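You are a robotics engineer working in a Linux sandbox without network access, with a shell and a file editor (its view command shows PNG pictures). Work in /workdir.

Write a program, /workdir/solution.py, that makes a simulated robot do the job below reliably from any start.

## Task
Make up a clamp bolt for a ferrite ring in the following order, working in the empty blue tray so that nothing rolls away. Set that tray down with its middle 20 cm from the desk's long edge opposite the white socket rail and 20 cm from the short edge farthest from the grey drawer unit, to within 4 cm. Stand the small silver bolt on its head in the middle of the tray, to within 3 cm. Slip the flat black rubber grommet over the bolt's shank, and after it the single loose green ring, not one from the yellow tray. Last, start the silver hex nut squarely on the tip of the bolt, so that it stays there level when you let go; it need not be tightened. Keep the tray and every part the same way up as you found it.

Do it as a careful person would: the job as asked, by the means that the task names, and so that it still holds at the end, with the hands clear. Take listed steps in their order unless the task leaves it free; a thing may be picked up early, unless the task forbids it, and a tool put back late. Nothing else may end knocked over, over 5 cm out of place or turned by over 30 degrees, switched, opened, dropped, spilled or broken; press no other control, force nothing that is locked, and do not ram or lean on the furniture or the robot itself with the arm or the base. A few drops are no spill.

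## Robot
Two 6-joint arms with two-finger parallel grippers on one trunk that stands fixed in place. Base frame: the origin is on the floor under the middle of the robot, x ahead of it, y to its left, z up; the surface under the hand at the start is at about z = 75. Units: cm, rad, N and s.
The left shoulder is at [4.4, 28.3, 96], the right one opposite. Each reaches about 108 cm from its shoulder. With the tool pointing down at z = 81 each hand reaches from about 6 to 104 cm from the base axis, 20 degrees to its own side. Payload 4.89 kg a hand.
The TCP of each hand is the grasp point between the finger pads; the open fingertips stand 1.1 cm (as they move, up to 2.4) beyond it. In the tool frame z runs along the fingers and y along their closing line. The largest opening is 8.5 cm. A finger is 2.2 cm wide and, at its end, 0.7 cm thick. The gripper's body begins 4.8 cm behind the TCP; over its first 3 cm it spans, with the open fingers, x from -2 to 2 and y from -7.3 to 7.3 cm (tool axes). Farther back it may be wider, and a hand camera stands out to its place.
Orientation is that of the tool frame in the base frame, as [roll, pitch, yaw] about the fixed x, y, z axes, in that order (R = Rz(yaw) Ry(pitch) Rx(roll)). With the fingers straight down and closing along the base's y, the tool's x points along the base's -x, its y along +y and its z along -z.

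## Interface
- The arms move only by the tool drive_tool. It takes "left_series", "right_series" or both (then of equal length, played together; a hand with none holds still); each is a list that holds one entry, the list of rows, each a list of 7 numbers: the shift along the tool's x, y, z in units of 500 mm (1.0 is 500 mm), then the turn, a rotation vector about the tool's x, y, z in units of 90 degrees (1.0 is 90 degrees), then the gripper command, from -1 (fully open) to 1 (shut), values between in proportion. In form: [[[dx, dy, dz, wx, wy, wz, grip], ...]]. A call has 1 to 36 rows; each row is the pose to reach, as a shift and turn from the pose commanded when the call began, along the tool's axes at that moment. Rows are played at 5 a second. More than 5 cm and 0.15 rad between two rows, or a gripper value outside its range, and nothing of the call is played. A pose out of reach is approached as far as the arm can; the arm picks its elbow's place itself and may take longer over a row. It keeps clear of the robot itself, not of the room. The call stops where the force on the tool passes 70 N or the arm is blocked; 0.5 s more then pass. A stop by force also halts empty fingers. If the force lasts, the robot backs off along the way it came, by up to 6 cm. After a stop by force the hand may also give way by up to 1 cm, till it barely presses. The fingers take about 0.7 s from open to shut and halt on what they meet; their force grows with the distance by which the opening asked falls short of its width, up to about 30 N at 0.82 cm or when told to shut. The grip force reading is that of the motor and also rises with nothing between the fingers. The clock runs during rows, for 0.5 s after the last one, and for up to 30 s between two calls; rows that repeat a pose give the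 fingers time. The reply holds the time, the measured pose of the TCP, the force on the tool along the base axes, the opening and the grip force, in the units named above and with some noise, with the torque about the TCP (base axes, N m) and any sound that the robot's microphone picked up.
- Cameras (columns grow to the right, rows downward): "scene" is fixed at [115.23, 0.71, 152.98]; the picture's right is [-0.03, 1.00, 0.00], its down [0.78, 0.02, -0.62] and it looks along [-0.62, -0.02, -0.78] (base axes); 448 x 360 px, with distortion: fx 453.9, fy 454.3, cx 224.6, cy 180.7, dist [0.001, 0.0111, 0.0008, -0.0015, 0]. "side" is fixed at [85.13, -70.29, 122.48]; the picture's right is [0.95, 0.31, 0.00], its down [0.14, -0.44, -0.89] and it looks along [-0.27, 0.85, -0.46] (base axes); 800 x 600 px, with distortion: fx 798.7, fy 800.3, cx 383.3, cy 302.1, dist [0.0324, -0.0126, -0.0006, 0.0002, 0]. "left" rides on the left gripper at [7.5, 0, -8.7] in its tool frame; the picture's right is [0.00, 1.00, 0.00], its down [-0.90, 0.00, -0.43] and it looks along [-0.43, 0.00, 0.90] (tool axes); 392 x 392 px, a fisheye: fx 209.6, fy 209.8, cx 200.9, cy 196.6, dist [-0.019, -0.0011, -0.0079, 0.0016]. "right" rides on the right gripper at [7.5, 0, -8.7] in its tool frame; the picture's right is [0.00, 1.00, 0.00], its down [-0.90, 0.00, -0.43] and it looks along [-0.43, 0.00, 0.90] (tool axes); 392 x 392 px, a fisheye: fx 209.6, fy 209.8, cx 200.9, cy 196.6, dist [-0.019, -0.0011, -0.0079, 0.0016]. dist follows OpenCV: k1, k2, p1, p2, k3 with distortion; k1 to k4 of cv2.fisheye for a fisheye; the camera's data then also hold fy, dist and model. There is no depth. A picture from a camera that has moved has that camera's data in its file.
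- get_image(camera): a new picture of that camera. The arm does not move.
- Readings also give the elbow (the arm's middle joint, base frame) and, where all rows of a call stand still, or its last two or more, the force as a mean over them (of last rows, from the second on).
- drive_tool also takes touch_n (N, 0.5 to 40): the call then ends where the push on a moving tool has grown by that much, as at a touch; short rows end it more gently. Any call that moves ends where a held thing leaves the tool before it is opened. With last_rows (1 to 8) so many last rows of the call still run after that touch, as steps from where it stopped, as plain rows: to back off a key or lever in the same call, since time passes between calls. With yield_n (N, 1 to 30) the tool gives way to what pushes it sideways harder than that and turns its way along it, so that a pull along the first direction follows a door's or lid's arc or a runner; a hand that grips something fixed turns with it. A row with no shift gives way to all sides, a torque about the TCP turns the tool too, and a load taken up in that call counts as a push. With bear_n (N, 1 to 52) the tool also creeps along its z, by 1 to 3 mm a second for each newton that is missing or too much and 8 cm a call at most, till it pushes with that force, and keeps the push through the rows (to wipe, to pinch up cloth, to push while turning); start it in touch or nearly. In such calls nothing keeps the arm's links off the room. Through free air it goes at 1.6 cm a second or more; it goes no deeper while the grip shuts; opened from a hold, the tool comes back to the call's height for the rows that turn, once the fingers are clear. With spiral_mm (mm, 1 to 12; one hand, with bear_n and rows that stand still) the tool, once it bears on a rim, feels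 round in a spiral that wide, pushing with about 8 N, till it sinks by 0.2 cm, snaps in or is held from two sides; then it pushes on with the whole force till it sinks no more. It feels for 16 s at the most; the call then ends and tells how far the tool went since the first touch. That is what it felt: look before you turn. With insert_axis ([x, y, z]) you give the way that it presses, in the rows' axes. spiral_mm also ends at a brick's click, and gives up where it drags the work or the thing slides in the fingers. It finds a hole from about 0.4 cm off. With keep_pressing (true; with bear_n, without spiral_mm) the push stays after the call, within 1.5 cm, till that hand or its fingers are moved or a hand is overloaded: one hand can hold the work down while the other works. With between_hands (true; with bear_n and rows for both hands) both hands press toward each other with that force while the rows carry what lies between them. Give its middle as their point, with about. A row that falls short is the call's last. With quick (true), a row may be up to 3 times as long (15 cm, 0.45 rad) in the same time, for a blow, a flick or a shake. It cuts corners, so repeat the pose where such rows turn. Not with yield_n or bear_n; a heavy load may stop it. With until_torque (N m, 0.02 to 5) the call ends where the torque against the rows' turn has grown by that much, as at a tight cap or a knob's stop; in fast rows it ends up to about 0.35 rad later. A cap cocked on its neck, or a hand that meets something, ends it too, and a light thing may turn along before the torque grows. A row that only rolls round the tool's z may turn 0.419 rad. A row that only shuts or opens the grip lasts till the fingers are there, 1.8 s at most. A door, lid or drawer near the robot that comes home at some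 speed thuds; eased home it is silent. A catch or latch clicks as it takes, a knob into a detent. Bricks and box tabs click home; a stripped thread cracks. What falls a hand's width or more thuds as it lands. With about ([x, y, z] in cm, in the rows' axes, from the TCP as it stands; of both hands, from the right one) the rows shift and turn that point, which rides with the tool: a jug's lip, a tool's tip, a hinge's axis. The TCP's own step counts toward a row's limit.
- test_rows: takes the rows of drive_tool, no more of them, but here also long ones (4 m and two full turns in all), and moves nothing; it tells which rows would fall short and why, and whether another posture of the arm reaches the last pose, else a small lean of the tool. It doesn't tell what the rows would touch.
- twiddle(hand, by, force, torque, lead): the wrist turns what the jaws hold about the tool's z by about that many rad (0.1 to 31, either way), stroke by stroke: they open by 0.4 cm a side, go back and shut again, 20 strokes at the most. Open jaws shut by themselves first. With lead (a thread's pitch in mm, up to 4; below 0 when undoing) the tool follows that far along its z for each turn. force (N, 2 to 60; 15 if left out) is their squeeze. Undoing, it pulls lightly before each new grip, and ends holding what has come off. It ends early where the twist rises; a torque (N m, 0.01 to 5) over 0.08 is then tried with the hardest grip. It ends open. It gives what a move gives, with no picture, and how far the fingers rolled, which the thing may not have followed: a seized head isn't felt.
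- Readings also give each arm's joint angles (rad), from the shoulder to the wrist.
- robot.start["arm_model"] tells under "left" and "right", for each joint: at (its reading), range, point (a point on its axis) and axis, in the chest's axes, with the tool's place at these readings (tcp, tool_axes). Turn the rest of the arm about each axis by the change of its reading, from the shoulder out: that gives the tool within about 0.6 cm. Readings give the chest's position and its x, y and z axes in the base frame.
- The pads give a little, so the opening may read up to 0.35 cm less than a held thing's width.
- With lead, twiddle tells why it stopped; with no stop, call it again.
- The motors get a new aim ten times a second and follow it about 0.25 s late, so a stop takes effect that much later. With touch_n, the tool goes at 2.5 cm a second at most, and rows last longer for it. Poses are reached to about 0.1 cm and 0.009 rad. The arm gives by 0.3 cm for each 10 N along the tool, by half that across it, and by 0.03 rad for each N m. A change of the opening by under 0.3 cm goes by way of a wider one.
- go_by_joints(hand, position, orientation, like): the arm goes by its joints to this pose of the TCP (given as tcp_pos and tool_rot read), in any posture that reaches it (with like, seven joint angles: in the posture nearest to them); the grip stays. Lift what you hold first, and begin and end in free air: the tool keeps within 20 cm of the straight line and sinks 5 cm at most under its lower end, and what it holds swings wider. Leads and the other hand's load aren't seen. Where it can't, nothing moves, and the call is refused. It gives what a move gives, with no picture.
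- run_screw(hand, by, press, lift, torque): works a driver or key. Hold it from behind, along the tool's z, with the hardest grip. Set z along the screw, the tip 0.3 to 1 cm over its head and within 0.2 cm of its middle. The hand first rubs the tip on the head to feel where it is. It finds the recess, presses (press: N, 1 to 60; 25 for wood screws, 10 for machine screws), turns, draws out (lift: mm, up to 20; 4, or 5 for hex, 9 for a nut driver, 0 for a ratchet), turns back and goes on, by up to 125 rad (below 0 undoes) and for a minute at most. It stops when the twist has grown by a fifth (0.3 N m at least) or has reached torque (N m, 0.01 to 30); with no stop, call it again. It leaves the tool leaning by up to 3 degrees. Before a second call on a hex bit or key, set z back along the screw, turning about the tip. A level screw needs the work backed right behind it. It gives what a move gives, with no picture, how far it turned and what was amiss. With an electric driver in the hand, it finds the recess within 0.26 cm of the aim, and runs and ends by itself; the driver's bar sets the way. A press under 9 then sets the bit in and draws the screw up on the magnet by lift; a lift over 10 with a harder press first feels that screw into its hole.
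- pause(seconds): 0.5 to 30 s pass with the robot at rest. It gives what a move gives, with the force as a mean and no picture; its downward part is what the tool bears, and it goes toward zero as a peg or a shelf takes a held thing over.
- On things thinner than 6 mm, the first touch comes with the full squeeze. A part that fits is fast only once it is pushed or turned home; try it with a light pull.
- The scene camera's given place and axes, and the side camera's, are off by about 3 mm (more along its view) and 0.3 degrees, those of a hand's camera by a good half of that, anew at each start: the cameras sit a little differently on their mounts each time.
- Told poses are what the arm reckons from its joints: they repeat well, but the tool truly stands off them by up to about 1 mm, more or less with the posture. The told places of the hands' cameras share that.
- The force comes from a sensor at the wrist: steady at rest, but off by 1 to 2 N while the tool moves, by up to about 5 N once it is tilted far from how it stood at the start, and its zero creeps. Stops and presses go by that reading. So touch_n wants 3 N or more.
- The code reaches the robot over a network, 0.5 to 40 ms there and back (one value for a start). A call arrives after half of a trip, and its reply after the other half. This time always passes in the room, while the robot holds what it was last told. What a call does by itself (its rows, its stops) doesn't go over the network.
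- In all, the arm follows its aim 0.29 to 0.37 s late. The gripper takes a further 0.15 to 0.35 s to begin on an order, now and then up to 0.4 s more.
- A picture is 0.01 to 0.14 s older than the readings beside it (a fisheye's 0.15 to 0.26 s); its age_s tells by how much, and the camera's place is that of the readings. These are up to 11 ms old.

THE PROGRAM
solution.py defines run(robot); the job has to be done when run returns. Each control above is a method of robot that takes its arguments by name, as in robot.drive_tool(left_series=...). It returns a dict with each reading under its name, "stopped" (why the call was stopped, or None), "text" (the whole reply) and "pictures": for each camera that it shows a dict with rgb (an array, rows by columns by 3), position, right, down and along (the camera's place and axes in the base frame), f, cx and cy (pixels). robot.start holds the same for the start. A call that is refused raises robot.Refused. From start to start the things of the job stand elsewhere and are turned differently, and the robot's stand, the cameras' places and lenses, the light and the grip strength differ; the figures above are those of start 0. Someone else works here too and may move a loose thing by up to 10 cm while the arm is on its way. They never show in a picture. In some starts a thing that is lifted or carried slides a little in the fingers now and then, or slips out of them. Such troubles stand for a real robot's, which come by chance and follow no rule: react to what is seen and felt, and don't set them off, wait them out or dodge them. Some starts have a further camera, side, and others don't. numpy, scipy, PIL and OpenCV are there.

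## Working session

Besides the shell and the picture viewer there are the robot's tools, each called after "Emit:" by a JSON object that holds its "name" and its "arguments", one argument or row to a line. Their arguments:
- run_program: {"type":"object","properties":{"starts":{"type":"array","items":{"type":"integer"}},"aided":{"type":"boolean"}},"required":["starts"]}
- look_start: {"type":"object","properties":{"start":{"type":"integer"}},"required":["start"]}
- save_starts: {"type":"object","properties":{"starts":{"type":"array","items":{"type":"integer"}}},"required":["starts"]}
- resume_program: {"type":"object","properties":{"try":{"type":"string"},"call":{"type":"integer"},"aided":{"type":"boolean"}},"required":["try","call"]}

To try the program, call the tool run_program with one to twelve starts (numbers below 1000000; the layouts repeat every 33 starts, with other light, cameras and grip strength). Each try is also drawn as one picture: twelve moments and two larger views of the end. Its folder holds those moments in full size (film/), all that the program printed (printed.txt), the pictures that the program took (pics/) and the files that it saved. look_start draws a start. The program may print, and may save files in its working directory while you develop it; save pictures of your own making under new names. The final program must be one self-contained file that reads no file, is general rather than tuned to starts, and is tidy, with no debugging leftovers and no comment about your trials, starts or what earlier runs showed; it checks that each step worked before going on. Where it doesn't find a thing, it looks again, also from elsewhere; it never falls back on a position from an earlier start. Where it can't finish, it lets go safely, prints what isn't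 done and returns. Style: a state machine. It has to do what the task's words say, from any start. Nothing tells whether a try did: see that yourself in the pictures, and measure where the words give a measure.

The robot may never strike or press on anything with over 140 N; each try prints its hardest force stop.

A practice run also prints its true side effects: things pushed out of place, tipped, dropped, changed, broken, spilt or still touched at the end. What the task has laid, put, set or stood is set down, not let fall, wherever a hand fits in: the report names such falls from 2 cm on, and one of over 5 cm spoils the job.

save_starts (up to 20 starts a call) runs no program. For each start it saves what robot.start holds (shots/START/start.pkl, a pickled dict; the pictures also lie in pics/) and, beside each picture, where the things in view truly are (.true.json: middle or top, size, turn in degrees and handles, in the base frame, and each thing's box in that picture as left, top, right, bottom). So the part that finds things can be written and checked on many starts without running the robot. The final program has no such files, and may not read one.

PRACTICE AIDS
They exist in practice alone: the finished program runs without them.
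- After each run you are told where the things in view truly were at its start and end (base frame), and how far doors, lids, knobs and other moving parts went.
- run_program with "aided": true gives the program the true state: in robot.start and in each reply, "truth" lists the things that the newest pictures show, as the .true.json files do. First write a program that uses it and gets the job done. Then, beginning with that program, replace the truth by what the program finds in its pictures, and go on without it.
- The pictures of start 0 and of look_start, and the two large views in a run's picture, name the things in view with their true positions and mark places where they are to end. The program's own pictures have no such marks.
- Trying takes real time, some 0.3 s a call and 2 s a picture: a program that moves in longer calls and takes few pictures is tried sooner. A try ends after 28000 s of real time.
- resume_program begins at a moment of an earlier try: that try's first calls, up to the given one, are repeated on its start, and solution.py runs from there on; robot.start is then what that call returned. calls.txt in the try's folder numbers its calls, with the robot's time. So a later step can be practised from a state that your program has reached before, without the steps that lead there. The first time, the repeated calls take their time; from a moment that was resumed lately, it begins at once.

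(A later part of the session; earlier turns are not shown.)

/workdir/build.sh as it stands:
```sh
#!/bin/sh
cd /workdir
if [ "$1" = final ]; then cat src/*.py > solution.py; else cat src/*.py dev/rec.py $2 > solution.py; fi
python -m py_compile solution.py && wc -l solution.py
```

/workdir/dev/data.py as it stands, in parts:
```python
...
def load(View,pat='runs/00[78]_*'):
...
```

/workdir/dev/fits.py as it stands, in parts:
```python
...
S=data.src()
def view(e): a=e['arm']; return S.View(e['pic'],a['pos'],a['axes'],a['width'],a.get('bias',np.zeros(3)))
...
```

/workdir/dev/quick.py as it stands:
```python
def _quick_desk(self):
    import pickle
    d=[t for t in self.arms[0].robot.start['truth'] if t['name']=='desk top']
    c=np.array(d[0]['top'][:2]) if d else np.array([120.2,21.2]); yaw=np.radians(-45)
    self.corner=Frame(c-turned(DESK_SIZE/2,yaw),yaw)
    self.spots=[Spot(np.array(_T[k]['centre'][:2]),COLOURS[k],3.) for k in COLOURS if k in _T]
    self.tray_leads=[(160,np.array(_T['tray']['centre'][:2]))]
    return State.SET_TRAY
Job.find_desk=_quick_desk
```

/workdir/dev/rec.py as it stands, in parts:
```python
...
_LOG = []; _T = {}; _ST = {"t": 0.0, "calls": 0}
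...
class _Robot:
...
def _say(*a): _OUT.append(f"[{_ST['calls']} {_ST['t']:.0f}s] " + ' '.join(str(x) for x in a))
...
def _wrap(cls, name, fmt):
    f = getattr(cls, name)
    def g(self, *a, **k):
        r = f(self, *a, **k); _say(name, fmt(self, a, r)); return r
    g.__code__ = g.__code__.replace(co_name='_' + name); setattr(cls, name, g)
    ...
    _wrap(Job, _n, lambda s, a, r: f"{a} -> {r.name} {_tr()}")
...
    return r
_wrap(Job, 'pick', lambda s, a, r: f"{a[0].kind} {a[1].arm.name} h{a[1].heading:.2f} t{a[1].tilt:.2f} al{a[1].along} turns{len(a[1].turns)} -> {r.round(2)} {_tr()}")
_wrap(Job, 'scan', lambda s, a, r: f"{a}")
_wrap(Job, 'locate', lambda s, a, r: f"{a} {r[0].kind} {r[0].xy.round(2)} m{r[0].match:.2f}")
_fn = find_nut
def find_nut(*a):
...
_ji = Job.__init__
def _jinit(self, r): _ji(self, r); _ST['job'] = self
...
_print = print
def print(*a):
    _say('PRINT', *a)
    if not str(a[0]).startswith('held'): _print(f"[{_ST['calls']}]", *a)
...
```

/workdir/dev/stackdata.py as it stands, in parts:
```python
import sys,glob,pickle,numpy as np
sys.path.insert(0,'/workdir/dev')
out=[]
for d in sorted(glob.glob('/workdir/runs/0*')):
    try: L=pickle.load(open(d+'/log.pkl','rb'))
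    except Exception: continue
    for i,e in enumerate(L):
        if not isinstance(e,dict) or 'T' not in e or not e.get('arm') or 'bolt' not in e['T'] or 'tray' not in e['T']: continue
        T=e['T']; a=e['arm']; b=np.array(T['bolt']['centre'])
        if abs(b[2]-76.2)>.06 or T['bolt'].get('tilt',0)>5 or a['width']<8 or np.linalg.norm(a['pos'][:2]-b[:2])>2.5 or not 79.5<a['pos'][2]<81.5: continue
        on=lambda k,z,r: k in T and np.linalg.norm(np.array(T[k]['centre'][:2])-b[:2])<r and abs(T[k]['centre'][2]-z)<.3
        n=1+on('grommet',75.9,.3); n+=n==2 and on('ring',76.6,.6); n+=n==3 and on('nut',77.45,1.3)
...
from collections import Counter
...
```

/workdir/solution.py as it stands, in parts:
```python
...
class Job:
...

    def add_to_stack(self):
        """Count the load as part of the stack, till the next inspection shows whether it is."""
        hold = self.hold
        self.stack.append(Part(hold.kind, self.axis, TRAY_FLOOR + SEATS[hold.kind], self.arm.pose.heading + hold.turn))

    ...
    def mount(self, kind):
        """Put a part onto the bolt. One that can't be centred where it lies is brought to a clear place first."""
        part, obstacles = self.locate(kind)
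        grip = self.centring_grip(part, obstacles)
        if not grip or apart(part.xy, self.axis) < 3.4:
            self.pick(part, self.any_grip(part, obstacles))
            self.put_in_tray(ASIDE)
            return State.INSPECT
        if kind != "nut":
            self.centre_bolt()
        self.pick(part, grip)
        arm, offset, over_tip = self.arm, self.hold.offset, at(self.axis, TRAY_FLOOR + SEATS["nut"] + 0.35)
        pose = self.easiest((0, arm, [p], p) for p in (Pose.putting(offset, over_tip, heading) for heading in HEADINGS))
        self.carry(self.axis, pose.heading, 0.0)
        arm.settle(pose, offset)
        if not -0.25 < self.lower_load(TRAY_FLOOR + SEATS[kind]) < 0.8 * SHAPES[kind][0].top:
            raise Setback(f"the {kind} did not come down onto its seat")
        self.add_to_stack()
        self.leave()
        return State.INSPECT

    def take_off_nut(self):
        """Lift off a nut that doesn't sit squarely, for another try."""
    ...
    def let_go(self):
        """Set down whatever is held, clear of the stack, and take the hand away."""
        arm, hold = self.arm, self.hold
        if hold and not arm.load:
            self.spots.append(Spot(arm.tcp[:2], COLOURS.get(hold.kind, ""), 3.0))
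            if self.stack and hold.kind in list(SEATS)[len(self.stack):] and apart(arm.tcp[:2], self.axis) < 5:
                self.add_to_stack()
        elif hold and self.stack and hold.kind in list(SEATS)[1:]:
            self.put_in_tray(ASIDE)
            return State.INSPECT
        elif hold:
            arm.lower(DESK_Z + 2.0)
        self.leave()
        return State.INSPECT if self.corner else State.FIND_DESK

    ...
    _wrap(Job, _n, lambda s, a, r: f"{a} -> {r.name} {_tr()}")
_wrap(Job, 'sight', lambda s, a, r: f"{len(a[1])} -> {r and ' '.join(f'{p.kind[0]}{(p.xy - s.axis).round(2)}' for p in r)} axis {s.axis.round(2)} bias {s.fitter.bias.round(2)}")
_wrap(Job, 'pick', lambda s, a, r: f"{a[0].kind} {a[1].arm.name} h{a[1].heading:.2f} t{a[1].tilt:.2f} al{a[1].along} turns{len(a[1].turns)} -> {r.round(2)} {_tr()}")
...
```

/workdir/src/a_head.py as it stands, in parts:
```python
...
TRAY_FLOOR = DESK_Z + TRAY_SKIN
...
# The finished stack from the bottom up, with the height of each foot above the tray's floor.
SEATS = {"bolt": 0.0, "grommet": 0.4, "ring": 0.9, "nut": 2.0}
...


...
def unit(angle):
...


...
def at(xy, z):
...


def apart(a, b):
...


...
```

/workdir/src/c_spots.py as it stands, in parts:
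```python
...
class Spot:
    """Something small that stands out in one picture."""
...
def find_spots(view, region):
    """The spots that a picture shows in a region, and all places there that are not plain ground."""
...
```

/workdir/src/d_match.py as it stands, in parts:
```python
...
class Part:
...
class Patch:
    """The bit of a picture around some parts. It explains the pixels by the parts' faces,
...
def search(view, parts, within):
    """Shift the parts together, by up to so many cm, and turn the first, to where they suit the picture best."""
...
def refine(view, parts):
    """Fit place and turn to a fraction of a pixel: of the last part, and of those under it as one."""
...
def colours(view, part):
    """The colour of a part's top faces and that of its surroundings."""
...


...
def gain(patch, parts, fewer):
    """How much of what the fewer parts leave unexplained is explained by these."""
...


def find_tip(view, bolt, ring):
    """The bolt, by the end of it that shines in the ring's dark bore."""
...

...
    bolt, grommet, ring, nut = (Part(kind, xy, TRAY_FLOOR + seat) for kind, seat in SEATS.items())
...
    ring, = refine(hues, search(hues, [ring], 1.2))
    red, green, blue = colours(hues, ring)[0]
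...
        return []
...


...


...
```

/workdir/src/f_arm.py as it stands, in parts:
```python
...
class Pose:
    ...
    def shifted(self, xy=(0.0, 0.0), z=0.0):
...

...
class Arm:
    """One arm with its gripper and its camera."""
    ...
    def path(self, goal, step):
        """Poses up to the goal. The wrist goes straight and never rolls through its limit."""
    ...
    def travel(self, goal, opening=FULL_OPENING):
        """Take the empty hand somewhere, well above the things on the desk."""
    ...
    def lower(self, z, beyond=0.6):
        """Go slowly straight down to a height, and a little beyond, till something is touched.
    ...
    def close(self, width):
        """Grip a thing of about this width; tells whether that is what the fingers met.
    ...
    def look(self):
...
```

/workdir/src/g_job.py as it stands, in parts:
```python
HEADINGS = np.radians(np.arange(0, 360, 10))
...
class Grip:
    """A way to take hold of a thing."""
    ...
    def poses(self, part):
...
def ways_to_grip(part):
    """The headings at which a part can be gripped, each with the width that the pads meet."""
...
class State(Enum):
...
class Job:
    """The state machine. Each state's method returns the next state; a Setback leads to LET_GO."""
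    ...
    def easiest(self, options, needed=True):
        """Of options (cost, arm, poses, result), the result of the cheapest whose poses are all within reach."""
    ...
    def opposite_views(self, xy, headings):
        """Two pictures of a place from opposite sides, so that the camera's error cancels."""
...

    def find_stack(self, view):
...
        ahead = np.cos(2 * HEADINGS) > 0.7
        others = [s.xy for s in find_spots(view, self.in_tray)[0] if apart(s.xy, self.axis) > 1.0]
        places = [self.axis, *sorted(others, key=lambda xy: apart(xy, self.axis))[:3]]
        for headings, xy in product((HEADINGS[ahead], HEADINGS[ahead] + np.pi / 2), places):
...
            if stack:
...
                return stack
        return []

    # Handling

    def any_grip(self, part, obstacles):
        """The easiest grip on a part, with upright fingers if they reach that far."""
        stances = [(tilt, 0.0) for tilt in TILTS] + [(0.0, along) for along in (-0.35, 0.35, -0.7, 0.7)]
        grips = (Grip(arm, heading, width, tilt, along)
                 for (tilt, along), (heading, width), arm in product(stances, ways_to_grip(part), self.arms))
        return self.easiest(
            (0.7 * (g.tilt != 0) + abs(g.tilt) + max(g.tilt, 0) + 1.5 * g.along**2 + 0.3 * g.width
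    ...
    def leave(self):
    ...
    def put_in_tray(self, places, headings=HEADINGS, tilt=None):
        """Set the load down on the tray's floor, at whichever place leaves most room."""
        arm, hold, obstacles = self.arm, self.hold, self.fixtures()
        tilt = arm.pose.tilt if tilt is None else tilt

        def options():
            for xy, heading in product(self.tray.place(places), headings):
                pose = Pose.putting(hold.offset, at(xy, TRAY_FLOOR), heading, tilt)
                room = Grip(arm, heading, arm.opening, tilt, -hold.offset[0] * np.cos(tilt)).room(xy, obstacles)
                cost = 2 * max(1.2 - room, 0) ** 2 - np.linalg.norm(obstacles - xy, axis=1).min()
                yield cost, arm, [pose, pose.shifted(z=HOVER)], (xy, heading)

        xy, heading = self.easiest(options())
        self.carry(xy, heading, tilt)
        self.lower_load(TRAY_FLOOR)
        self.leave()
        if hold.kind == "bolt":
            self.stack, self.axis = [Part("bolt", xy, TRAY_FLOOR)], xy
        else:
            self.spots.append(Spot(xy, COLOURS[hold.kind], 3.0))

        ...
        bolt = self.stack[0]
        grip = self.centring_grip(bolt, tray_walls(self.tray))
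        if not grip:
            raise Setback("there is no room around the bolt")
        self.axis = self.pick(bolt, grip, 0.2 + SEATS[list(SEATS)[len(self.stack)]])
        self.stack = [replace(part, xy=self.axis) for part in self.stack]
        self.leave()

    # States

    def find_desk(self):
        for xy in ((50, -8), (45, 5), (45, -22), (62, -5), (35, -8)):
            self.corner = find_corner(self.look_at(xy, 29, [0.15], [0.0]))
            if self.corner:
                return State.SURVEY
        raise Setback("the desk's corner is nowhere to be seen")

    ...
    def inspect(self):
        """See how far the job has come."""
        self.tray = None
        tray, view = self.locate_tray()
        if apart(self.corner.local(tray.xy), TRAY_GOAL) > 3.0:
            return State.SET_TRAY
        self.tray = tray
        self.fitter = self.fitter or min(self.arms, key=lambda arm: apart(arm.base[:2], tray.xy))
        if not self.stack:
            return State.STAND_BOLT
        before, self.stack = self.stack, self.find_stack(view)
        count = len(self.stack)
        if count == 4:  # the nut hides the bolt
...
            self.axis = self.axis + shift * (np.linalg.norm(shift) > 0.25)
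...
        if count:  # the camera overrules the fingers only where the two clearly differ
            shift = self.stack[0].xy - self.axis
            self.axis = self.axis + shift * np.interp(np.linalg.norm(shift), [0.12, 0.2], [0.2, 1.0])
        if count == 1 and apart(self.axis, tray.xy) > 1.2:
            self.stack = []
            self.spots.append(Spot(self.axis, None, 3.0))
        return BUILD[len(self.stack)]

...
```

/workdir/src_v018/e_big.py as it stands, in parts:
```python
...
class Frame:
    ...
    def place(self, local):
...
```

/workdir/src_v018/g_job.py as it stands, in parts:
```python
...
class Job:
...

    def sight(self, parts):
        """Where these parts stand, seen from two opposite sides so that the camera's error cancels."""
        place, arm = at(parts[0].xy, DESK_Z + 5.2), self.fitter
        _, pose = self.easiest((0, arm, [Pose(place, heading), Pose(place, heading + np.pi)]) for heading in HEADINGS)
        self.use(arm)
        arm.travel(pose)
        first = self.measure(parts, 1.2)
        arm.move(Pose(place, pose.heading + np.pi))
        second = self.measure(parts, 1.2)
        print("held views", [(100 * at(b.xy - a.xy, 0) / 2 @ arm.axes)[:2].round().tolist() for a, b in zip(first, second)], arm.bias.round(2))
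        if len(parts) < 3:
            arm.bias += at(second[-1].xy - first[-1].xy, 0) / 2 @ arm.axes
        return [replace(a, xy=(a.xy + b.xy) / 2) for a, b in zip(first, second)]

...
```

```bash
cd /workdir; python - <<'E'
s=open('src/d_match.py').read()
a=s.index('def read_stack')
s=s[:a]+'''def upper_stack(view, xy):
    """The stack around a ring that a picture shows near a place. The nut's gain tells whether that is there."""
    bolt, grommet, ring, nut = (Part(kind, xy, TRAY_FLOOR + seat) for kind, seat in SEATS.items())
    hues = view.hues()
    ring, = refine(hues, search(hues, [ring], 1.2))
    red, green, blue = colours(hues, ring)[0]
    if ring.match < 0.5 or green < 1.05 * max(red, blue):
        return []
    bolt = find_tip(view, bolt, ring)
    stack = [bolt, replace(grommet, xy=bolt.xy), ring]
    return [*stack, find_nut(view, stack, nut)]


def lower_stack(view, xy):
    """The bolt that a picture shows near a place, and the grommet, whose gain tells whether that is there."""
    parts = [Part(kind, xy, TRAY_FLOOR + SEATS[kind]) for kind in ("bolt", "grommet")]
    one, two = (refine(view, search(view, parts[:count], 1.2)) for count in (1, 2))
    grommet = replace(two[1], match=gain(Patch(view, one + two, 2), two, one))
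    bolt = two[0] if grommet.match > LEAST_GAIN else one[0]
    return [bolt, grommet] if bolt.match > 0.7 else []


def read_stack(views, xy):
    """The parts that two opposite views show stacked near a place, and how far apart the views put them."""
    for read in (upper_stack, lower_stack):
        first, second = (read(view, xy) for view in views)
        if first and second and apart(first[-2].xy, second[-2].xy) < 0.85:
            stack = [replace(a, xy=(a.xy + b.xy) / 2, match=min(a.match, b.match)) for a, b in zip(first, second)]
            return stack if stack[-1].match > LEAST_GAIN else stack[:-1], second[-2].xy - first[-2].xy
    return [], None


'''
open('src/d_match.py','w').write(s)
s=open('src/a_head.py').read()
s=s.replace('''"nut": 2.0}
''','''"nut": 2.0}
LEAST_GAIN = 0.2  # a part is on the stack if it explains this share of what the stack without it leaves unexplained
''')
open('src/a_head.py','w').write(s)

s=open('src/g_job.py').read()
a=s.index('    def sight('); b=s.index('    # Handling')
s=s[:a]+'''    def find_stack(self, view):
        """The stack as it stands now. It is looked for where it was, and then at each spot in the tray."""
        ahead = np.cos(2 * HEADINGS) > 0.7
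        others = [s.xy for s in find_spots(view, self.in_tray)[0] if apart(s.xy, self.axis) > 1.0]
        places = [self.axis, *sorted(others, key=lambda xy: apart(xy, self.axis))[:3]]
        for headings, xy in product((HEADINGS[ahead], HEADINGS[ahead] + np.pi / 2), places):
            stack, parallax = read_stack(self.opposite_views(xy, headings), xy)
            if stack:
                self.fitter.bias = self.fitter.bias + 0.7 * at(parallax / 2, 0) @ self.fitter.axes
                return stack
        return []

'''+s[b:]
a=s.index('    def add_to_stack('); b=s.index('    # States')
s=s[:a]+s[b:]
s=s.replace("""        self.add_to_stack()
        self.leave()
        return State.INSPECT

    def take_off""","""        self.leave()
        return State.INSPECT

    def take_off""")
s=s.replace("""            if self.stack and hold.kind in list(SEATS)[len(self.stack):] and apart(arm.tcp[:2], self.axis) < 5:
                self.add_to_stack()
""","")
s=s.replace("""        before, self.stack = self.stack, self.find_stack(view)
        count = len(self.stack)
        if count < len(before):
            self.spots.append(Spot(self.axis, None, 2.0))
        if count == 4:  # the nut hides the bolt
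            shift = self.stack[2].xy - before[2].xy
            self.axis = self.axis + shift * (np.linalg.norm(shift) > 0.25)
            return State.DONE if apart(self.stack[3].xy, self.axis) < 0.14 else State.TAKE_OFF_NUT
""","""        before, self.stack = self.stack, self.find_stack(view)
        count = len(self.stack)
        if count == 4:  # the nut hides the bolt
            shift = self.stack[2].xy - before[:3][-1].xy
            self.axis = self.axis + shift * (np.linalg.norm(shift) > 0.25)
            return State.DONE if apart(self.stack[3].xy, self.axis) < 0.15 else State.TAKE_OFF_NUT
""")
open('src/g_job.py','w').write(s)
s=open('dev/rec.py').read()
a=s.index("_wrap(Job, 'sight'"); b=s.index("_wrap(Job, 'pick'")
s=s[:a]+'''_rs = read_stack
def read_stack(views, xy):
    r = _rs(views, xy); j = _ST['job']
    _LOG[-1]['fits'].append([dict(vars(p)) for p in r[0]]); _LOG[-1]['pair'] = True
    _say('read_stack', ' '.join(f'{p.kind[0]}{(p.xy - j.axis).round(2)}m{p.match:.2f}' for p in r[0]), 'par', None if r[1] is None else r[1].round(2), 'axis', j.axis.round(2), 'bias', j.fitter.bias.round(2))
    return r
'''+s[b:]
a=s.index("_fn = find_nut"); b=s.index("_ji = Job")
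s=s[:a]+'''_fn = find_nut
def find_nut(*a):
    r = _fn(*a); _say('  nut gain', round(r.match, 2), (r.xy - _ST['job'].axis).round(2)); return r
'''+s[b:]
open('dev/rec.py','w').write(s)
E
cat > dev/stacktest.py <<'E'
import sys,time; sys.path.insert(0,'/workdir/dev')
from fits import *
D=pickle.load(open('dev/stack.pkl','rb'))
rng=np.random.default_rng(0)
ns=[int(a) for a in sys.argv[1].split(',')]; pat=sys.argv[2] if len(sys.argv)>2 else ''
for e,f in zip(D,D[1:]):
    if e['n'] not in ns or pat not in e['run'] or f['run']!=e['run'] or f['i']!=e['i']+1 or e['arm']['axes'][:,0]@f['arm']['axes'][:,0]>-.9: continue
    T=e['T']; b=np.array(T['bolt']['centre'][:2]); t=time.time()
    st,par=S.read_stack([view(e),view(f)],b+rng.normal(0,.1,2))
    txt=f"{'OK ' if len(st)==e['n'] else 'BAD'} {e['n']} {e['run']} {e['i']} {time.time()-t:.1f}s "+' '.join(f'{p.kind[0]}{(p.xy-b).round(2)}m{p.match:.2f}' for p in st[::1 if len(st)<3 else 2]+st[3:])+f" par {None if par is None else par.round(2)}"
    if e['n']==4: txt+=f" true {(np.array(T['nut']['centre'])-T['bolt']['centre']).round(1)} T{T['nut']['tilt']}"
    print(txt)
E
python dev/stacktest.py 1,2,3,4
```

```text
OK  1 015_start0 7 2.4s b[-0.02 -0.01]m0.92 par [-0.38  0.36]
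OK  1 015_start0 39 2.2s b[-0.02 -0.05]m0.89 par [-0.4   0.48]
OK  1 015_start0 73 2.2s b[-0.03 -0.12]m0.89 par [-0.44  0.55]
OK  1 015_start0 104 2.8s b[ 0.01 -0.1 ]m0.91 par [-0.43  0.47]
OK  1 015_start0 143 2.5s b[-0.06 -0.06]m0.91 par [-0.4  0.4]
OK  1 015_start0 180 2.6s b[-0.01 -0.17]m0.89 par [-0.46  0.54]
OK  1 015_start12 9 2.3s b[-0.07  0.04]m0.85 par [0.28 0.46]
OK  2 015_start12 17 2.2s b[0.03 0.13]m0.91 g[0.03 0.08]m0.49 par [0.34 0.29]
OK  3 015_start12 25 4.4s b[-0.03  0.02]m0.00 r[-0.18  0.07]m0.86 par [-0.2  -0.38]
OK  4 015_start12 31 4.4s b[-0.09  0.08]m0.00 r[-0.19  0.08]m0.84 n[-0.37  0.04]m0.34 par [-0.17 -0.4 ] true [-0.4  0.1  1.2] T48
OK  1 016_start0 5 2.6s b[-0.02 -0.05]m0.92 par [ 0.38 -0.37]
OK  2 016_start0 12 2.5s b[-0.06 -0.  ]m0.94 g[-0.11  0.01]m0.55 par [-0.01 -0.04]
OK  3 016_start0 18 4.6s b[-0.04 -0.02]m0.00 r[0.06 0.  ]m0.78 par [-0.04 -0.  ]
OK  4 016_start0 24 4.4s b[ 0.07 -0.1 ]m0.00 r[0.06 0.03]m0.73 n[-0.06 -0.  ]m0.80 par [-0.02 -0.02] true [-0.1  0.   1.3] T0
OK  1 016_start12 12 2.2s b[ 0.03 -0.01]m0.88 par [-0.26 -0.53]
OK  2 016_start12 19 2.6s b[-0.08  0.12]m0.89 g[-0.02  0.12]m0.51 par [-0.01  0.14]
OK  3 016_start12 25 4.3s b[0.   0.06]m0.00 r[0.05 0.13]m0.85 par [0.02 0.04]
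OK  4 016_start12 48 4.2s b[ 0.34 -0.08]m0.00 r[0.08 0.05]m0.76 n[0.27 0.12]m0.75 par [0.03 0.01] true [0.2 0.1 1.3] T18
OK  1 016_start30 5 2.3s b[0.06 0.05]m0.87 par [ 0.06 -0.13]
OK  2 016_start30 12 2.0s b[0.04 0.04]m0.96 g[0.1  0.09]m0.50 par [-0.02  0.02]
OK  2 016_start30 16 2.0s b[0.04 0.06]m0.94 g[0.08 0.08]m0.42 par [0.02 0.03]
OK  3 016_start30 22 4.3s b[0.04 0.03]m0.00 r[0.11 0.1 ]m0.91 par [ 0.08 -0.12]
OK  4 016_start30 28 4.5s b[0.22 0.29]m0.00 r[0.12 0.12]m0.85 n[0.1  0.06]m0.92 par [-0.02  0.03] true [0.  0.  1.3] T0
OK  1 016_start4 5 2.6s b[-0.08  0.16]m0.86 par [ 0.15 -0.39]
OK  1 016_start4 9 2.1s b[-0.08  0.14]m0.87 par [ 0.07 -0.02]
OK  2 016_start4 16 2.2s b[0.02 0.11]m0.96 g[0.02 0.13]m0.54 par [-0.05  0.03]
OK  2 016_start4 20 2.5s b[0.   0.12]m0.94 g[0.   0.15]m0.42 par [ 0.08 -0.05]
OK  3 016_start4 26 4.3s b[0.03 0.1 ]m0.00 r[0.1  0.22]m0.86 par [ 0.01 -0.04]
OK  4 016_start4 32 4.4s b[0.2  0.31]m0.00 r[-0.01  0.21]m0.82 n[-0.05  0.12]m0.87 par [ 0.05 -0.01] true [-0.1  0.1  1.3] T0
OK  1 017_start12 5 2.6s b[ 0.04 -0.01]m0.87 par [-0.21 -0.48]
OK  1 017_start12 8 2.6s b[0.02 0.11]m0.86 par [-0.5  -0.16]
OK  1 017_start30 5 2.3s b[ 0.05 -0.03]m0.88 par [ 0.05 -0.17]
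OK  1 017_start30 8 2.1s b[-0.05 -0.01]m0.78 par [-0.05 -0.02]
OK  1 018_start1 18 2.3s b[-0.06  0.13]m0.90 par [ 0.14 -0.04]
OK  1 018_start1 25 2.1s b[0.01 0.02]m0.90 par [ 0.06 -0.11]
OK  2 018_start1 32 2.0s b[-0.02  0.12]m0.92 g[-0.03  0.08]m0.49 par [-0.02  0.14]
OK  3 018_start1 39 4.3s b[ 0.01 -0.01]m0.00 r[0.04 0.02]m0.77 par [-0.02  0.02]
OK  4 018_start1 45 4.2s b[0.03 0.04]m0.00 r[0.03 0.06]m0.71 n[0.02 0.02]m0.72 par [-0.01 -0.07] true [0.  0.  1.3] T0
OK  1 018_start2 17 1.9s b[ 0.   -0.08]m0.92 par [ 0.1  -0.19]
OK  1 018_start2 24 1.9s b[ 0.   -0.08]m0.92 par [-0.03 -0.01]
OK  2 018_start2 31 2.1s b[-0.01 -0.07]m0.93 g[ 0.01 -0.05]m0.52 par [0.01 0.03]
OK  3 018_start2 49 4.3s b[ 0.05 -0.09]m0.00 r[ 0.04 -0.08]m0.86 par [ 0.06 -0.04]
OK  4 018_start2 55 4.3s b[-0.18  0.06]m0.00 r[-0.03 -0.06]m0.78 n[-0.04 -0.08]m0.91 par [0.04 0.01] true [-0.1  0.   1.3] T0
OK  1 018_start3 24 2.3s b[-0.04 -0.08]m0.86 par [ 0.3  -0.32]
OK  1 018_start3 31 1.9s b[ 0.01 -0.05]m0.89 par [-0.02 -0.01]
OK  1 018_start3 37 2.8s b[-0.05 -0.01]m0.70 par [0.02 0.02]
OK  1 018_start3 76 2.6s b[ 0.   -0.08]m0.72 par [ 0.05 -0.13]
OK  1 018_start3 120 2.9s b[-0.02 -0.04]m0.72 par [ 0.06 -0.01]
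OK  1 018_start3 164 2.6s b[-0.05 -0.04]m0.77 par [ 0.01 -0.02]
OK  1 018_start3 207 2.5s b[-0.04 -0.03]m0.72 par [-0.06  0.15]
OK  1 018_start5 19 2.5s b[ 0.01 -0.12]m0.91 par [0.22 0.41]
OK  1 018_start5 35 2.2s b[ 0.01 -0.11]m0.88 par [0.02 0.02]
OK  1 018_start5 39 1.9s b[ 0.01 -0.11]m0.79 par [-0.02  0.  ]
OK  1 018_start5 55 2.1s b[ 0.02 -0.13]m0.88 par [-0.   -0.01]
OK  1 018_start5 59 2.4s b[ 0.02 -0.11]m0.88 par [ 0.04 -0.  ]
OK  2 018_start5 78 2.7s b[-0.   -0.08]m0.94 g[ 0.03 -0.1 ]m0.56 par [ 0.08 -0.02]
OK  2 018_start5 83 2.0s b[-0.01 -0.08]m0.96 g[ 0.01 -0.09]m0.56 par [-0.   -0.05]
OK  3 018_start5 89 4.2s b[ 0.03 -0.09]m0.00 r[-0.01 -0.08]m0.88 par [ 0.02 -0.04]
OK  4 018_start5 95 4.2s b[-0.17  0.01]m0.00 r[-0.01 -0.07]m0.83 n[ 0.04 -0.09]m0.85 par [-0.04 -0.05] true [0.  0.  1.3] T0
OK  1 018_start6 17 2.3s b[ 0.07 -0.11]m0.88 par [-0.13  0.05]
OK  1 018_start6 21 2.4s b[ 0.05 -0.14]m0.86 par [0.02 0.04]
OK  1 018_start6 26 2.3s b[ 0.08 -0.12]m0.87 par [ 0.03 -0.01]
OK  1 018_start6 57 2.4s b[ 0.1  -0.11]m0.83 par [-0.01 -0.06]
OK  1 018_start6 88 2.1s b[ 0.06 -0.12]m0.86 par [-0.02  0.11]
OK  1 018_start6 121 2.4s b[ 0.06 -0.11]m0.91 par [ 0.04 -0.01]
OK  1 018_start6 153 2.4s b[ 0.08 -0.1 ]m0.89 par [-0.   -0.04]
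OK  1 018_start7 19 2.1s b[-0.04 -0.04]m0.91 par [ 0.41 -0.11]
OK  1 018_start7 23 2.0s b[-0.04 -0.03]m0.92 par [ 0.04 -0.  ]
OK  1 018_start7 30 2.4s b[-0.03 -0.03]m0.90 par [0.03 0.02]
OK  2 018_start7 37 2.0s b[-0.1   0.08]m0.93 g[-0.11  0.12]m0.63 par [-0.02 -0.07]
OK  3 018_start7 44 4.2s b[-0.03  0.08]m0.00 r[-0.01  0.1 ]m0.78 par [-0.01  0.04]
OK  4 018_start7 52 3.8s b[-0.06 -0.16]m0.00 r[-0.01  0.01]m0.74 n[-0.09  0.04]m0.87 par [ 0.   -0.01] true [-0.1  0.   1.3] T0
OK  1 018_start8 176 2.1s b[-0.05  0.08]m0.84 par [ 0.14 -0.2 ]
OK  1 018_start8 180 2.1s b[-0.01  0.09]m0.85 par [0.05 0.03]
OK  2 018_start8 187 2.2s b[-0.01  0.04]m0.95 g[-0.03  0.12]m0.46 par [-0.02  0.03]
OK  3 018_start8 193 4.1s b[0.03 0.  ]m0.00 r[0.16 0.02]m0.88 par [-0.02 -0.  ]
OK  4 018_start8 201 4.1s b[0.29 0.01]m0.00 r[ 0.16 -0.03]m0.84 n[ 0.06 -0.01]m0.92 par [-0.01 -0.08] true [0.  0.  1.3] T0
OK  1 021_start1 6 2.1s b[-0.06  0.14]m0.89 par [ 0.12 -0.08]
OK  1 021_start2 8 2.7s b[-0.04 -0.03]m0.93 par [-0.11  0.22]
OK  1 021_start7 10 2.4s b[-0.07  0.07]m0.91 par [ 0.41 -0.06]
OK  1 023_start1 19 2.5s b[ 0.   -0.06]m0.88 par [ 0.02 -0.19]
OK  2 023_start1 25 2.6s b[-0.07  0.03]m0.91 g[-0.05  0.05]m0.53 par [-0.23  0.19]
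OK  2 023_start1 32 1.9s b[-0.07  0.11]m0.92 g[-0.05  0.1 ]m0.53 par [-0.09  0.01]
OK  3 023_start1 51 4.2s b[-0.02  0.05]m0.00 r[0.09 0.09]m0.77 par [-0.06 -0.01]
OK  4 023_start1 57 4.0s b[0.11 0.08]m0.00 r[0.12 0.11]m0.68 n[0.03 0.07]m0.75 par [-0.12  0.01] true [0.  0.  1.3] T0
OK  4 023_start1 59 4.0s b[0.19 0.05]m0.00 r[0.09 0.13]m0.68 n[0.04 0.07]m0.70 par [ 0.08 -0.08] true [0.  0.  1.3] T0
OK  1 023_start2 20 2.1s b[ 0.06 -0.02]m0.91 par [-0.08  0.2 ]
OK  1 023_start2 26 2.2s b[ 0.05 -0.2 ]m0.89 par [-0.02 -0.26]
OK  2 023_start2 33 2.6s b[-0.05 -0.04]m0.92 g[-0.05 -0.1 ]m0.54 par [-0.1 -0. ]
OK  2 023_start2 67 2.3s b[-0.03 -0.04]m0.94 g[-0.03 -0.1 ]m0.54 par [-0.05  0.09]
OK  2 023_start2 106 2.3s b[-0.06 -0.12]m0.93 g[-0.02 -0.1 ]m0.51 par [-0.08 -0.06]
OK  2 023_start2 144 1.9s b[-0.05 -0.15]m0.94 g[-0.02 -0.12]m0.51 par [-0.1   0.02]
OK  2 023_start2 183 1.9s b[-0.09 -0.08]m0.91 g[-0.04 -0.11]m0.51 par [0.06 0.11]
OK  2 023_start2 223 2.2s b[-0.09 -0.14]m0.95 g[-0.04 -0.12]m0.49 par [-0.01 -0.01]
OK  2 023_start2 256 2.4s b[-0.05 -0.06]m0.95 g[-0.06 -0.12]m0.41 par [-0.19 -0.18]
OK  2 023_start2 296 2.4s b[-0.05 -0.05]m0.92 g[-0.05 -0.11]m0.55 par [-0.1  -0.17]
OK  2 023_start2 331 2.5s b[-0.08 -0.12]m0.94 g[-0.06 -0.1 ]m0.53 par [-0.05  0.19]
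```

```bash
cd /workdir; python - <<'E'
s=open('src/d_match.py').read()
s=s.replace("def read_stack(views, xy):","def read_stack(views, xy, within):").replace("second[-2].xy) < 0.85:","second[-2].xy) < within:").replace("if bolt.match > 0.7 else []","if bolt.match > 0.6 else []")
open('src/d_match.py','w').write(s)
s=open('src/g_job.py').read()
s=s.replace("""            stack, parallax = read_stack(self.opposite_views(xy, headings), xy)
            if stack:
                self.fitter.bias = self.fitter.bias + 0.7 * at(parallax / 2, 0) @ self.fitter.axes
""","""            stack, parallax = read_stack(self.opposite_views(xy, headings), xy, 0.6 if arm.bias.any() else 1.3)
            if stack:
                arm.bias = arm.bias + (0.5 if arm.bias.any() else 1.0) * at(parallax / 2, 0) @ arm.axes
""").replace("""        ahead = np.cos(2 * HEADINGS) > 0.7
""","""        arm, ahead = self.fitter, np.cos(2 * HEADINGS) > 0.7
""")
open('src/g_job.py','w').write(s)
s=open('dev/rec.py').read()
s=s.replace("def read_stack(views, xy):\n    r = _rs(views, xy);","def read_stack(views, xy, w):\n    r = _rs(views, xy, w);")
open('dev/rec.py','w').write(s)
E
sed -i 's/S.read_stack(\[view(e),view(f)\],b+rng.normal(0,.1,2))/S.read_stack([view(e),view(f)],b+rng.normal(0,.1,2),1.3)/' dev/stacktest.py
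cat dev/quick.py > dev/x20.py; cat >> dev/x20.py <<'E'
Job.TRIES=30
_OFF=[.08,.12,.16,.22,.35,.6,0.]; _rng=np.random.default_rng(int(_time.time()))
_m=Job.mount; _i=Job.inspect; _st=Arm.settle
def _settle(self,goal,offset):
    j=_ST['job']
    if j.hold.kind=='nut' and _OFF:
        d=_OFF.pop(0); _ST['d']=d*unit(_rng.uniform(0,6.3)); goal=goal.shifted(_ST['d'])
    _st(self,goal,offset)
Arm.settle=_settle
def _inspect(self):
    r=_i(self)
    if 'd' in _ST:
        n=_T['nut']
        _print('off',_ST.pop('d').round(2),r.name,len(self.stack),(self.stack[-1].xy-self.axis).round(2),round(self.stack[-1].match,2),'true',(np.array(n['centre'])-_T['bolt']['centre']).round(1),n['tilt'])
    if r is State.DONE and _OFF: return State.TAKE_OFF_NUT
    if r is State.DONE:
        arm=self.arm; nut=self.stack[3]; g=Grip(arm,self.easiest((0,arm,Grip(arm,h,1.).poses(nut),h) for h,_ in ways_to_grip(nut)),1.0)
        pose=g.pose(self.axis,nut.z+.15,1.0); arm.travel(pose.shifted(z=1.),2.2); arm.lower(pose.pos[2],0.); arm.close(1.0)
        _print('before',_T['nut'],_T['bolt'])
        rb=arm.robot
        rep=rb.twiddle(hand=arm.name,by=6.28,force=10,lead=1.0,torque=0.05); _print(rep['text'][-500:]); arm.read(rep); arm.load=None; arm.asked=arm.opening
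        self.leave(); arm.look(); _print('after',_T['nut'],_T['bolt'])
    return r
Job.inspect=_inspect
E
./build.sh dev dev/x20.py
```

```text
1428 solution.py
```

Emit:
{"name": "run_program", "arguments": {
  "starts": [0,4],
  "aided": true
}}

```text
start 0: the program ran to its end; ended at 1423 s after 508 calls; force stops 0; side effects: none; picture: runs/024_start0/film.png
truly, at the start (base frame, cm): blue board tray middle [76.2, 15.3, 76.1], turned -121.0 degrees; desk top top [120.2, 21.2, 75.0], turned -135.0 degrees; M6 bolt middle [85.6, 3.4, 76.0], turned 61.0 degrees; blue board tray top [76.2, 15.3, 75.2], turned -121.0 degrees; rubber grommet middle [68.4, 4.8, 75.2], turned -36.0 degrees; green ferrite ring middle [82.4, -0.3, 75.5], turned -39.0 degrees; M6 nut middle [84.6, -18.5, 75.2], turned 61.0 degrees; green plug middle [83.6, -35.4, 75.3], turned -98.0 degrees; brass spacer middle [84.8, -8.6, 75.5], turned -135.0 degrees; transformer wire middle [85.6, -39.5, 75.3]; transformer wire middle [85.9, -39.5, 75.3]; driver dust cap middle [88.3, -37.3, 75.8], turned -43.0 degrees; gate transformer board middle [83.8, -44.4, 76.4], turned 40.0 degrees; driver board middle [90.8, -35.0, 76.0], turned 47.0 degrees; power bridge board middle [95.4, -40.6, 77.8], turned 45.0 degrees
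truly, at the end (base frame, cm): blue board tray middle [63.8, -4.9, 76.1], turned 180.0 degrees; desk top top [120.2, 21.2, 75.0], turned -135.0 degrees; M6 bolt middle [63.9, -5.1, 76.2], turned -13.0 degrees; blue board tray top [63.8, -4.9, 75.2], turned 180.0 degrees; rubber grommet middle [63.9, -5.1, 75.9], turned -13.0 degrees; green ferrite ring middle [63.9, -5.1, 76.6], turned -42.0 degrees; M6 nut middle [63.7, -4.9, 77.5], turned -91.0 degrees
truly, parts that move: bench supply current limit knob turns from 0 (shut) to 270 (open) degrees: 135 at the start, 135 to 135 on the way, 135 at the end; bench supply power button slides from 0 (shut) to 2 (open) mm: -0 at the start, -0 to -0 on the way, -0 at the end
off [0.01 0.08] DONE 4 [0.03 0.05] 0.85 true [0.  0.1 1.3] 0
off [0.01 0.12] TAKE_OFF_NUT 4 [-0.12  0.24] 0.35 true [-0.1  0.3  1.3] 28
off [0.14 0.08] TAKE_OFF_NUT 4 [0.19 0.14] 0.8 true [0.2 0.1 1.3] 15
off [0.05 0.22] TAKE_OFF_NUT 4 [-0.06  0.28] 0.63 true [-0.1  0.3  1.3] 12
off [-0.11 -0.33] TAKE_OFF_NUT 4 [-0.13 -0.46] 0.65 true [-0.2 -0.4  1.3] 10
off [-0.59  0.1 ] TAKE_OFF_NUT 4 [-0.58  0.1 ] 0.47 true [-0.6  0.1  1.2] 9
off [ 0. -0.] DONE 4 [ 0.13 -0.05] 0.83 true [0.  0.  1.3] 0
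before {'name': 'M6 nut', 'centre': [63.6, -5.0, 77.5], 'size': [1.1, 1.0, 0.5], 'yaw': -91.0, 'tilt': 0, 'foot_top_z': [77.3, 77.8]} {'name': 'M6 bolt', 'centre': [63.7, -5.0, 76.2], 'size': [1.1, 1.0, 2.0], 'yaw': -10.0, 'tilt': 0, 'foot_top_z': [75.2, 77.2]}
ft_elbow: [-0.11, 37.0, 137.8]
right_tcp_pos: [63.65, -4.94, 79.79]
right_tool_rot: [3.142, 0.004, -2.613]
right_contact_force: [-0.5, 0.3, -0.6]
right_mean force: [-0.38, 0.52, -0.73]
right_torque: [-0.02, -0.1, -0.01]
right_width: 1.63
right_gripper_force: 0.1
right_joint angles: [0.374, 0.684, 0.0, 1.576, 2.264, 1.571, -0.155]
right_elbow: [30.79, -31.49, 128.9]
chest position: [-0.01, 0.01, 96.0]
chest axes: [[1.0, 0.0, 0.0], [0.0, 1.0, 0.0], [0.0, 0.0, 1.0]]
fingers rolled: 6.283
strokes: 4
after {'name': 'M6 nut', 'centre': [63.7, -4.9, 77.5], 'size': [1.1, 1.0, 0.5], 'yaw': -91.0, 'tilt': 11, 'foot_top_z': [77.1, 77.9]} {'name': 'M6 bolt', 'centre': [63.9, -5.1, 76.2], 'size': [1.1, 1.0, 2.0], 'yaw': -13.0, 'tilt': 0, 'foot_top_z': [75.2, 77.2]}
b(63.9,-5.1,76.2) g(63.9,-5.1,75.9) n(63.7,-4.9,77.5,T11) r(63.9,-5.1,76.6) t(63.8,-4.9,76.1) calls 507 pics 81 cpu 85

start 4: the program ran to its end; ended at 1740 s after 634 calls; force stops 0; side effects: none; picture: runs/024_start4/film.png
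truly, at the start (base frame, cm): blue board tray middle [109.4, 24.3, 76.1], turned -54.0 degrees; desk top top [127.3, 21.2, 75.0], turned -135.0 degrees; M6 bolt middle [94.6, -9.9, 76.0], turned -153.0 degrees; blue board tray top [109.4, 24.3, 75.2], turned -54.0 degrees; rubber grommet middle [98.8, 12.0, 75.2], turned -61.0 degrees; green ferrite ring middle [85.3, 6.5, 75.5], turned -19.0 degrees; M6 nut middle [85.3, -35.9, 75.2], turned 15.0 degrees; green plug middle [90.6, -35.4, 75.3], turned -98.0 degrees
truly, at the end (base frame, cm): blue board tray middle [70.7, -7.0, 76.1], turned -64.0 degrees; desk top top [127.3, 21.2, 75.0], turned -135.0 degrees; M6 bolt middle [70.4, -7.0, 76.2], turned -154.0 degrees; blue board tray top [70.7, -7.0, 75.2], turned -64.0 degrees; rubber grommet middle [70.4, -7.0, 75.9], turned 53.0 degrees; green ferrite ring middle [70.5, -7.0, 76.6], turned 1.0 degrees; M6 nut middle [70.3, -7.1, 77.5], turned 17.0 degrees
truly, parts that move: bench supply voltage knob turns from 0 (shut) to 270 (open) degrees: 0 at the start, 0 to 0 on the way, 0 at the end; bench supply current limit knob turns from 0 (shut) to 270 (open) degrees: 135 at the start, 135 to 135 on the way, 135 at the end; bench supply power button slides from 0 (shut) to 2 (open) mm: -0 at the start, -0 to -0 on the way, -0 at the end; pulse rate knob turns from 0 (shut) to 270 (open) degrees: 0 at the start, 0 to 0 on the way, 0 at the end
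[97] ADD_GROMMET: the grommet is no longer where it was
off [-0.   -0.08] DONE 4 [-0.01 -0.04] 0.84 true [ 0.  -0.1  1.3] 0
off [-0.02  0.12] DONE 4 [0.04 0.14] 0.82 true [-0.1  0.1  1.3] 0
off [0.05 0.15] TAKE_OFF_NUT 4 [-0.    0.39] 0.87 true [0.  0.3 1.3] 14
off [ 0.07 -0.21] TAKE_OFF_NUT 4 [ 0.11 -0.27] 0.84 true [ 0.1 -0.2  1.3] 12
off [ 0.1  -0.33] TAKE_OFF_NUT 4 [ 0.12 -0.34] 0.7 true [ 0.1 -0.4  1.3] 10
off [0.34 0.5 ] TAKE_OFF_NUT 4 [0.35 0.61] 0.85 true [0.3 0.5 1.3] 9
off [-0. -0.] DONE 4 [-0.01  0.09] 0.81 true [-0.1  0.   1.3] 0
before {'name': 'M6 nut', 'centre': [70.3, -7.0, 77.5], 'size': [1.1, 1.0, 0.5], 'yaw': 17.0, 'tilt': 1, 'foot_top_z': [77.2, 77.8]} {'name': 'M6 bolt', 'centre': [70.4, -7.0, 76.2], 'size': [1.1, 1.0, 2.0], 'yaw': -153.0, 'tilt': 0, 'foot_top_z': [75.2, 77.2]}
eft_elbow: [0.1, 37.09, 137.79]
right_tcp_pos: [70.33, -7.04, 79.82]
right_tool_rot: [3.136, 0.003, -2.841]
right_contact_force: [-0.1, -0.5, -0.6]
right_mean force: [-0.01, -0.54, -0.58]
right_torque: [0.06, 0.01, 0.08]
right_width: 1.59
right_gripper_force: 0.0
right_joint angles: [0.312, 0.773, 0.0, 1.407, 2.183, 1.566, 0.012]
right_elbow: [34.0, -32.21, 126.41]
chest position: [-0.0, 0.02, 95.99]
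chest axes: [[1.0, 0.0, 0.0], [0.0, 1.0, 0.0], [0.0, 0.0, 1.0]]
fingers rolled: 6.283
strokes: 4
after {'name': 'M6 nut', 'centre': [70.3, -7.1, 77.5], 'size': [1.1, 1.0, 0.5], 'yaw': 17.0, 'tilt': 0, 'foot_top_z': [77.2, 77.7]} {'name': 'M6 bolt', 'centre': [70.4, -7.0, 76.2], 'size': [1.1, 1.0, 2.0], 'yaw': -154.0, 'tilt': 0, 'foot_top_z': [75.2, 77.2]}
b(70.4,-7.0,76.2) g(70.4,-7.0,75.9) n(70.3,-7.1,77.5) r(70.5,-7.0,76.6) t(70.7,-7.0,76.1) calls 633 pics 103 cpu 98
```

```bash
cd /workdir; sed -i 's/self.axis) < 0.15 else State.TAKE_OFF_NUT/self.axis) < 0.19 else State.TAKE_OFF_NUT/' src/g_job.py
./build.sh dev
```

```text
1395 solution.py
```

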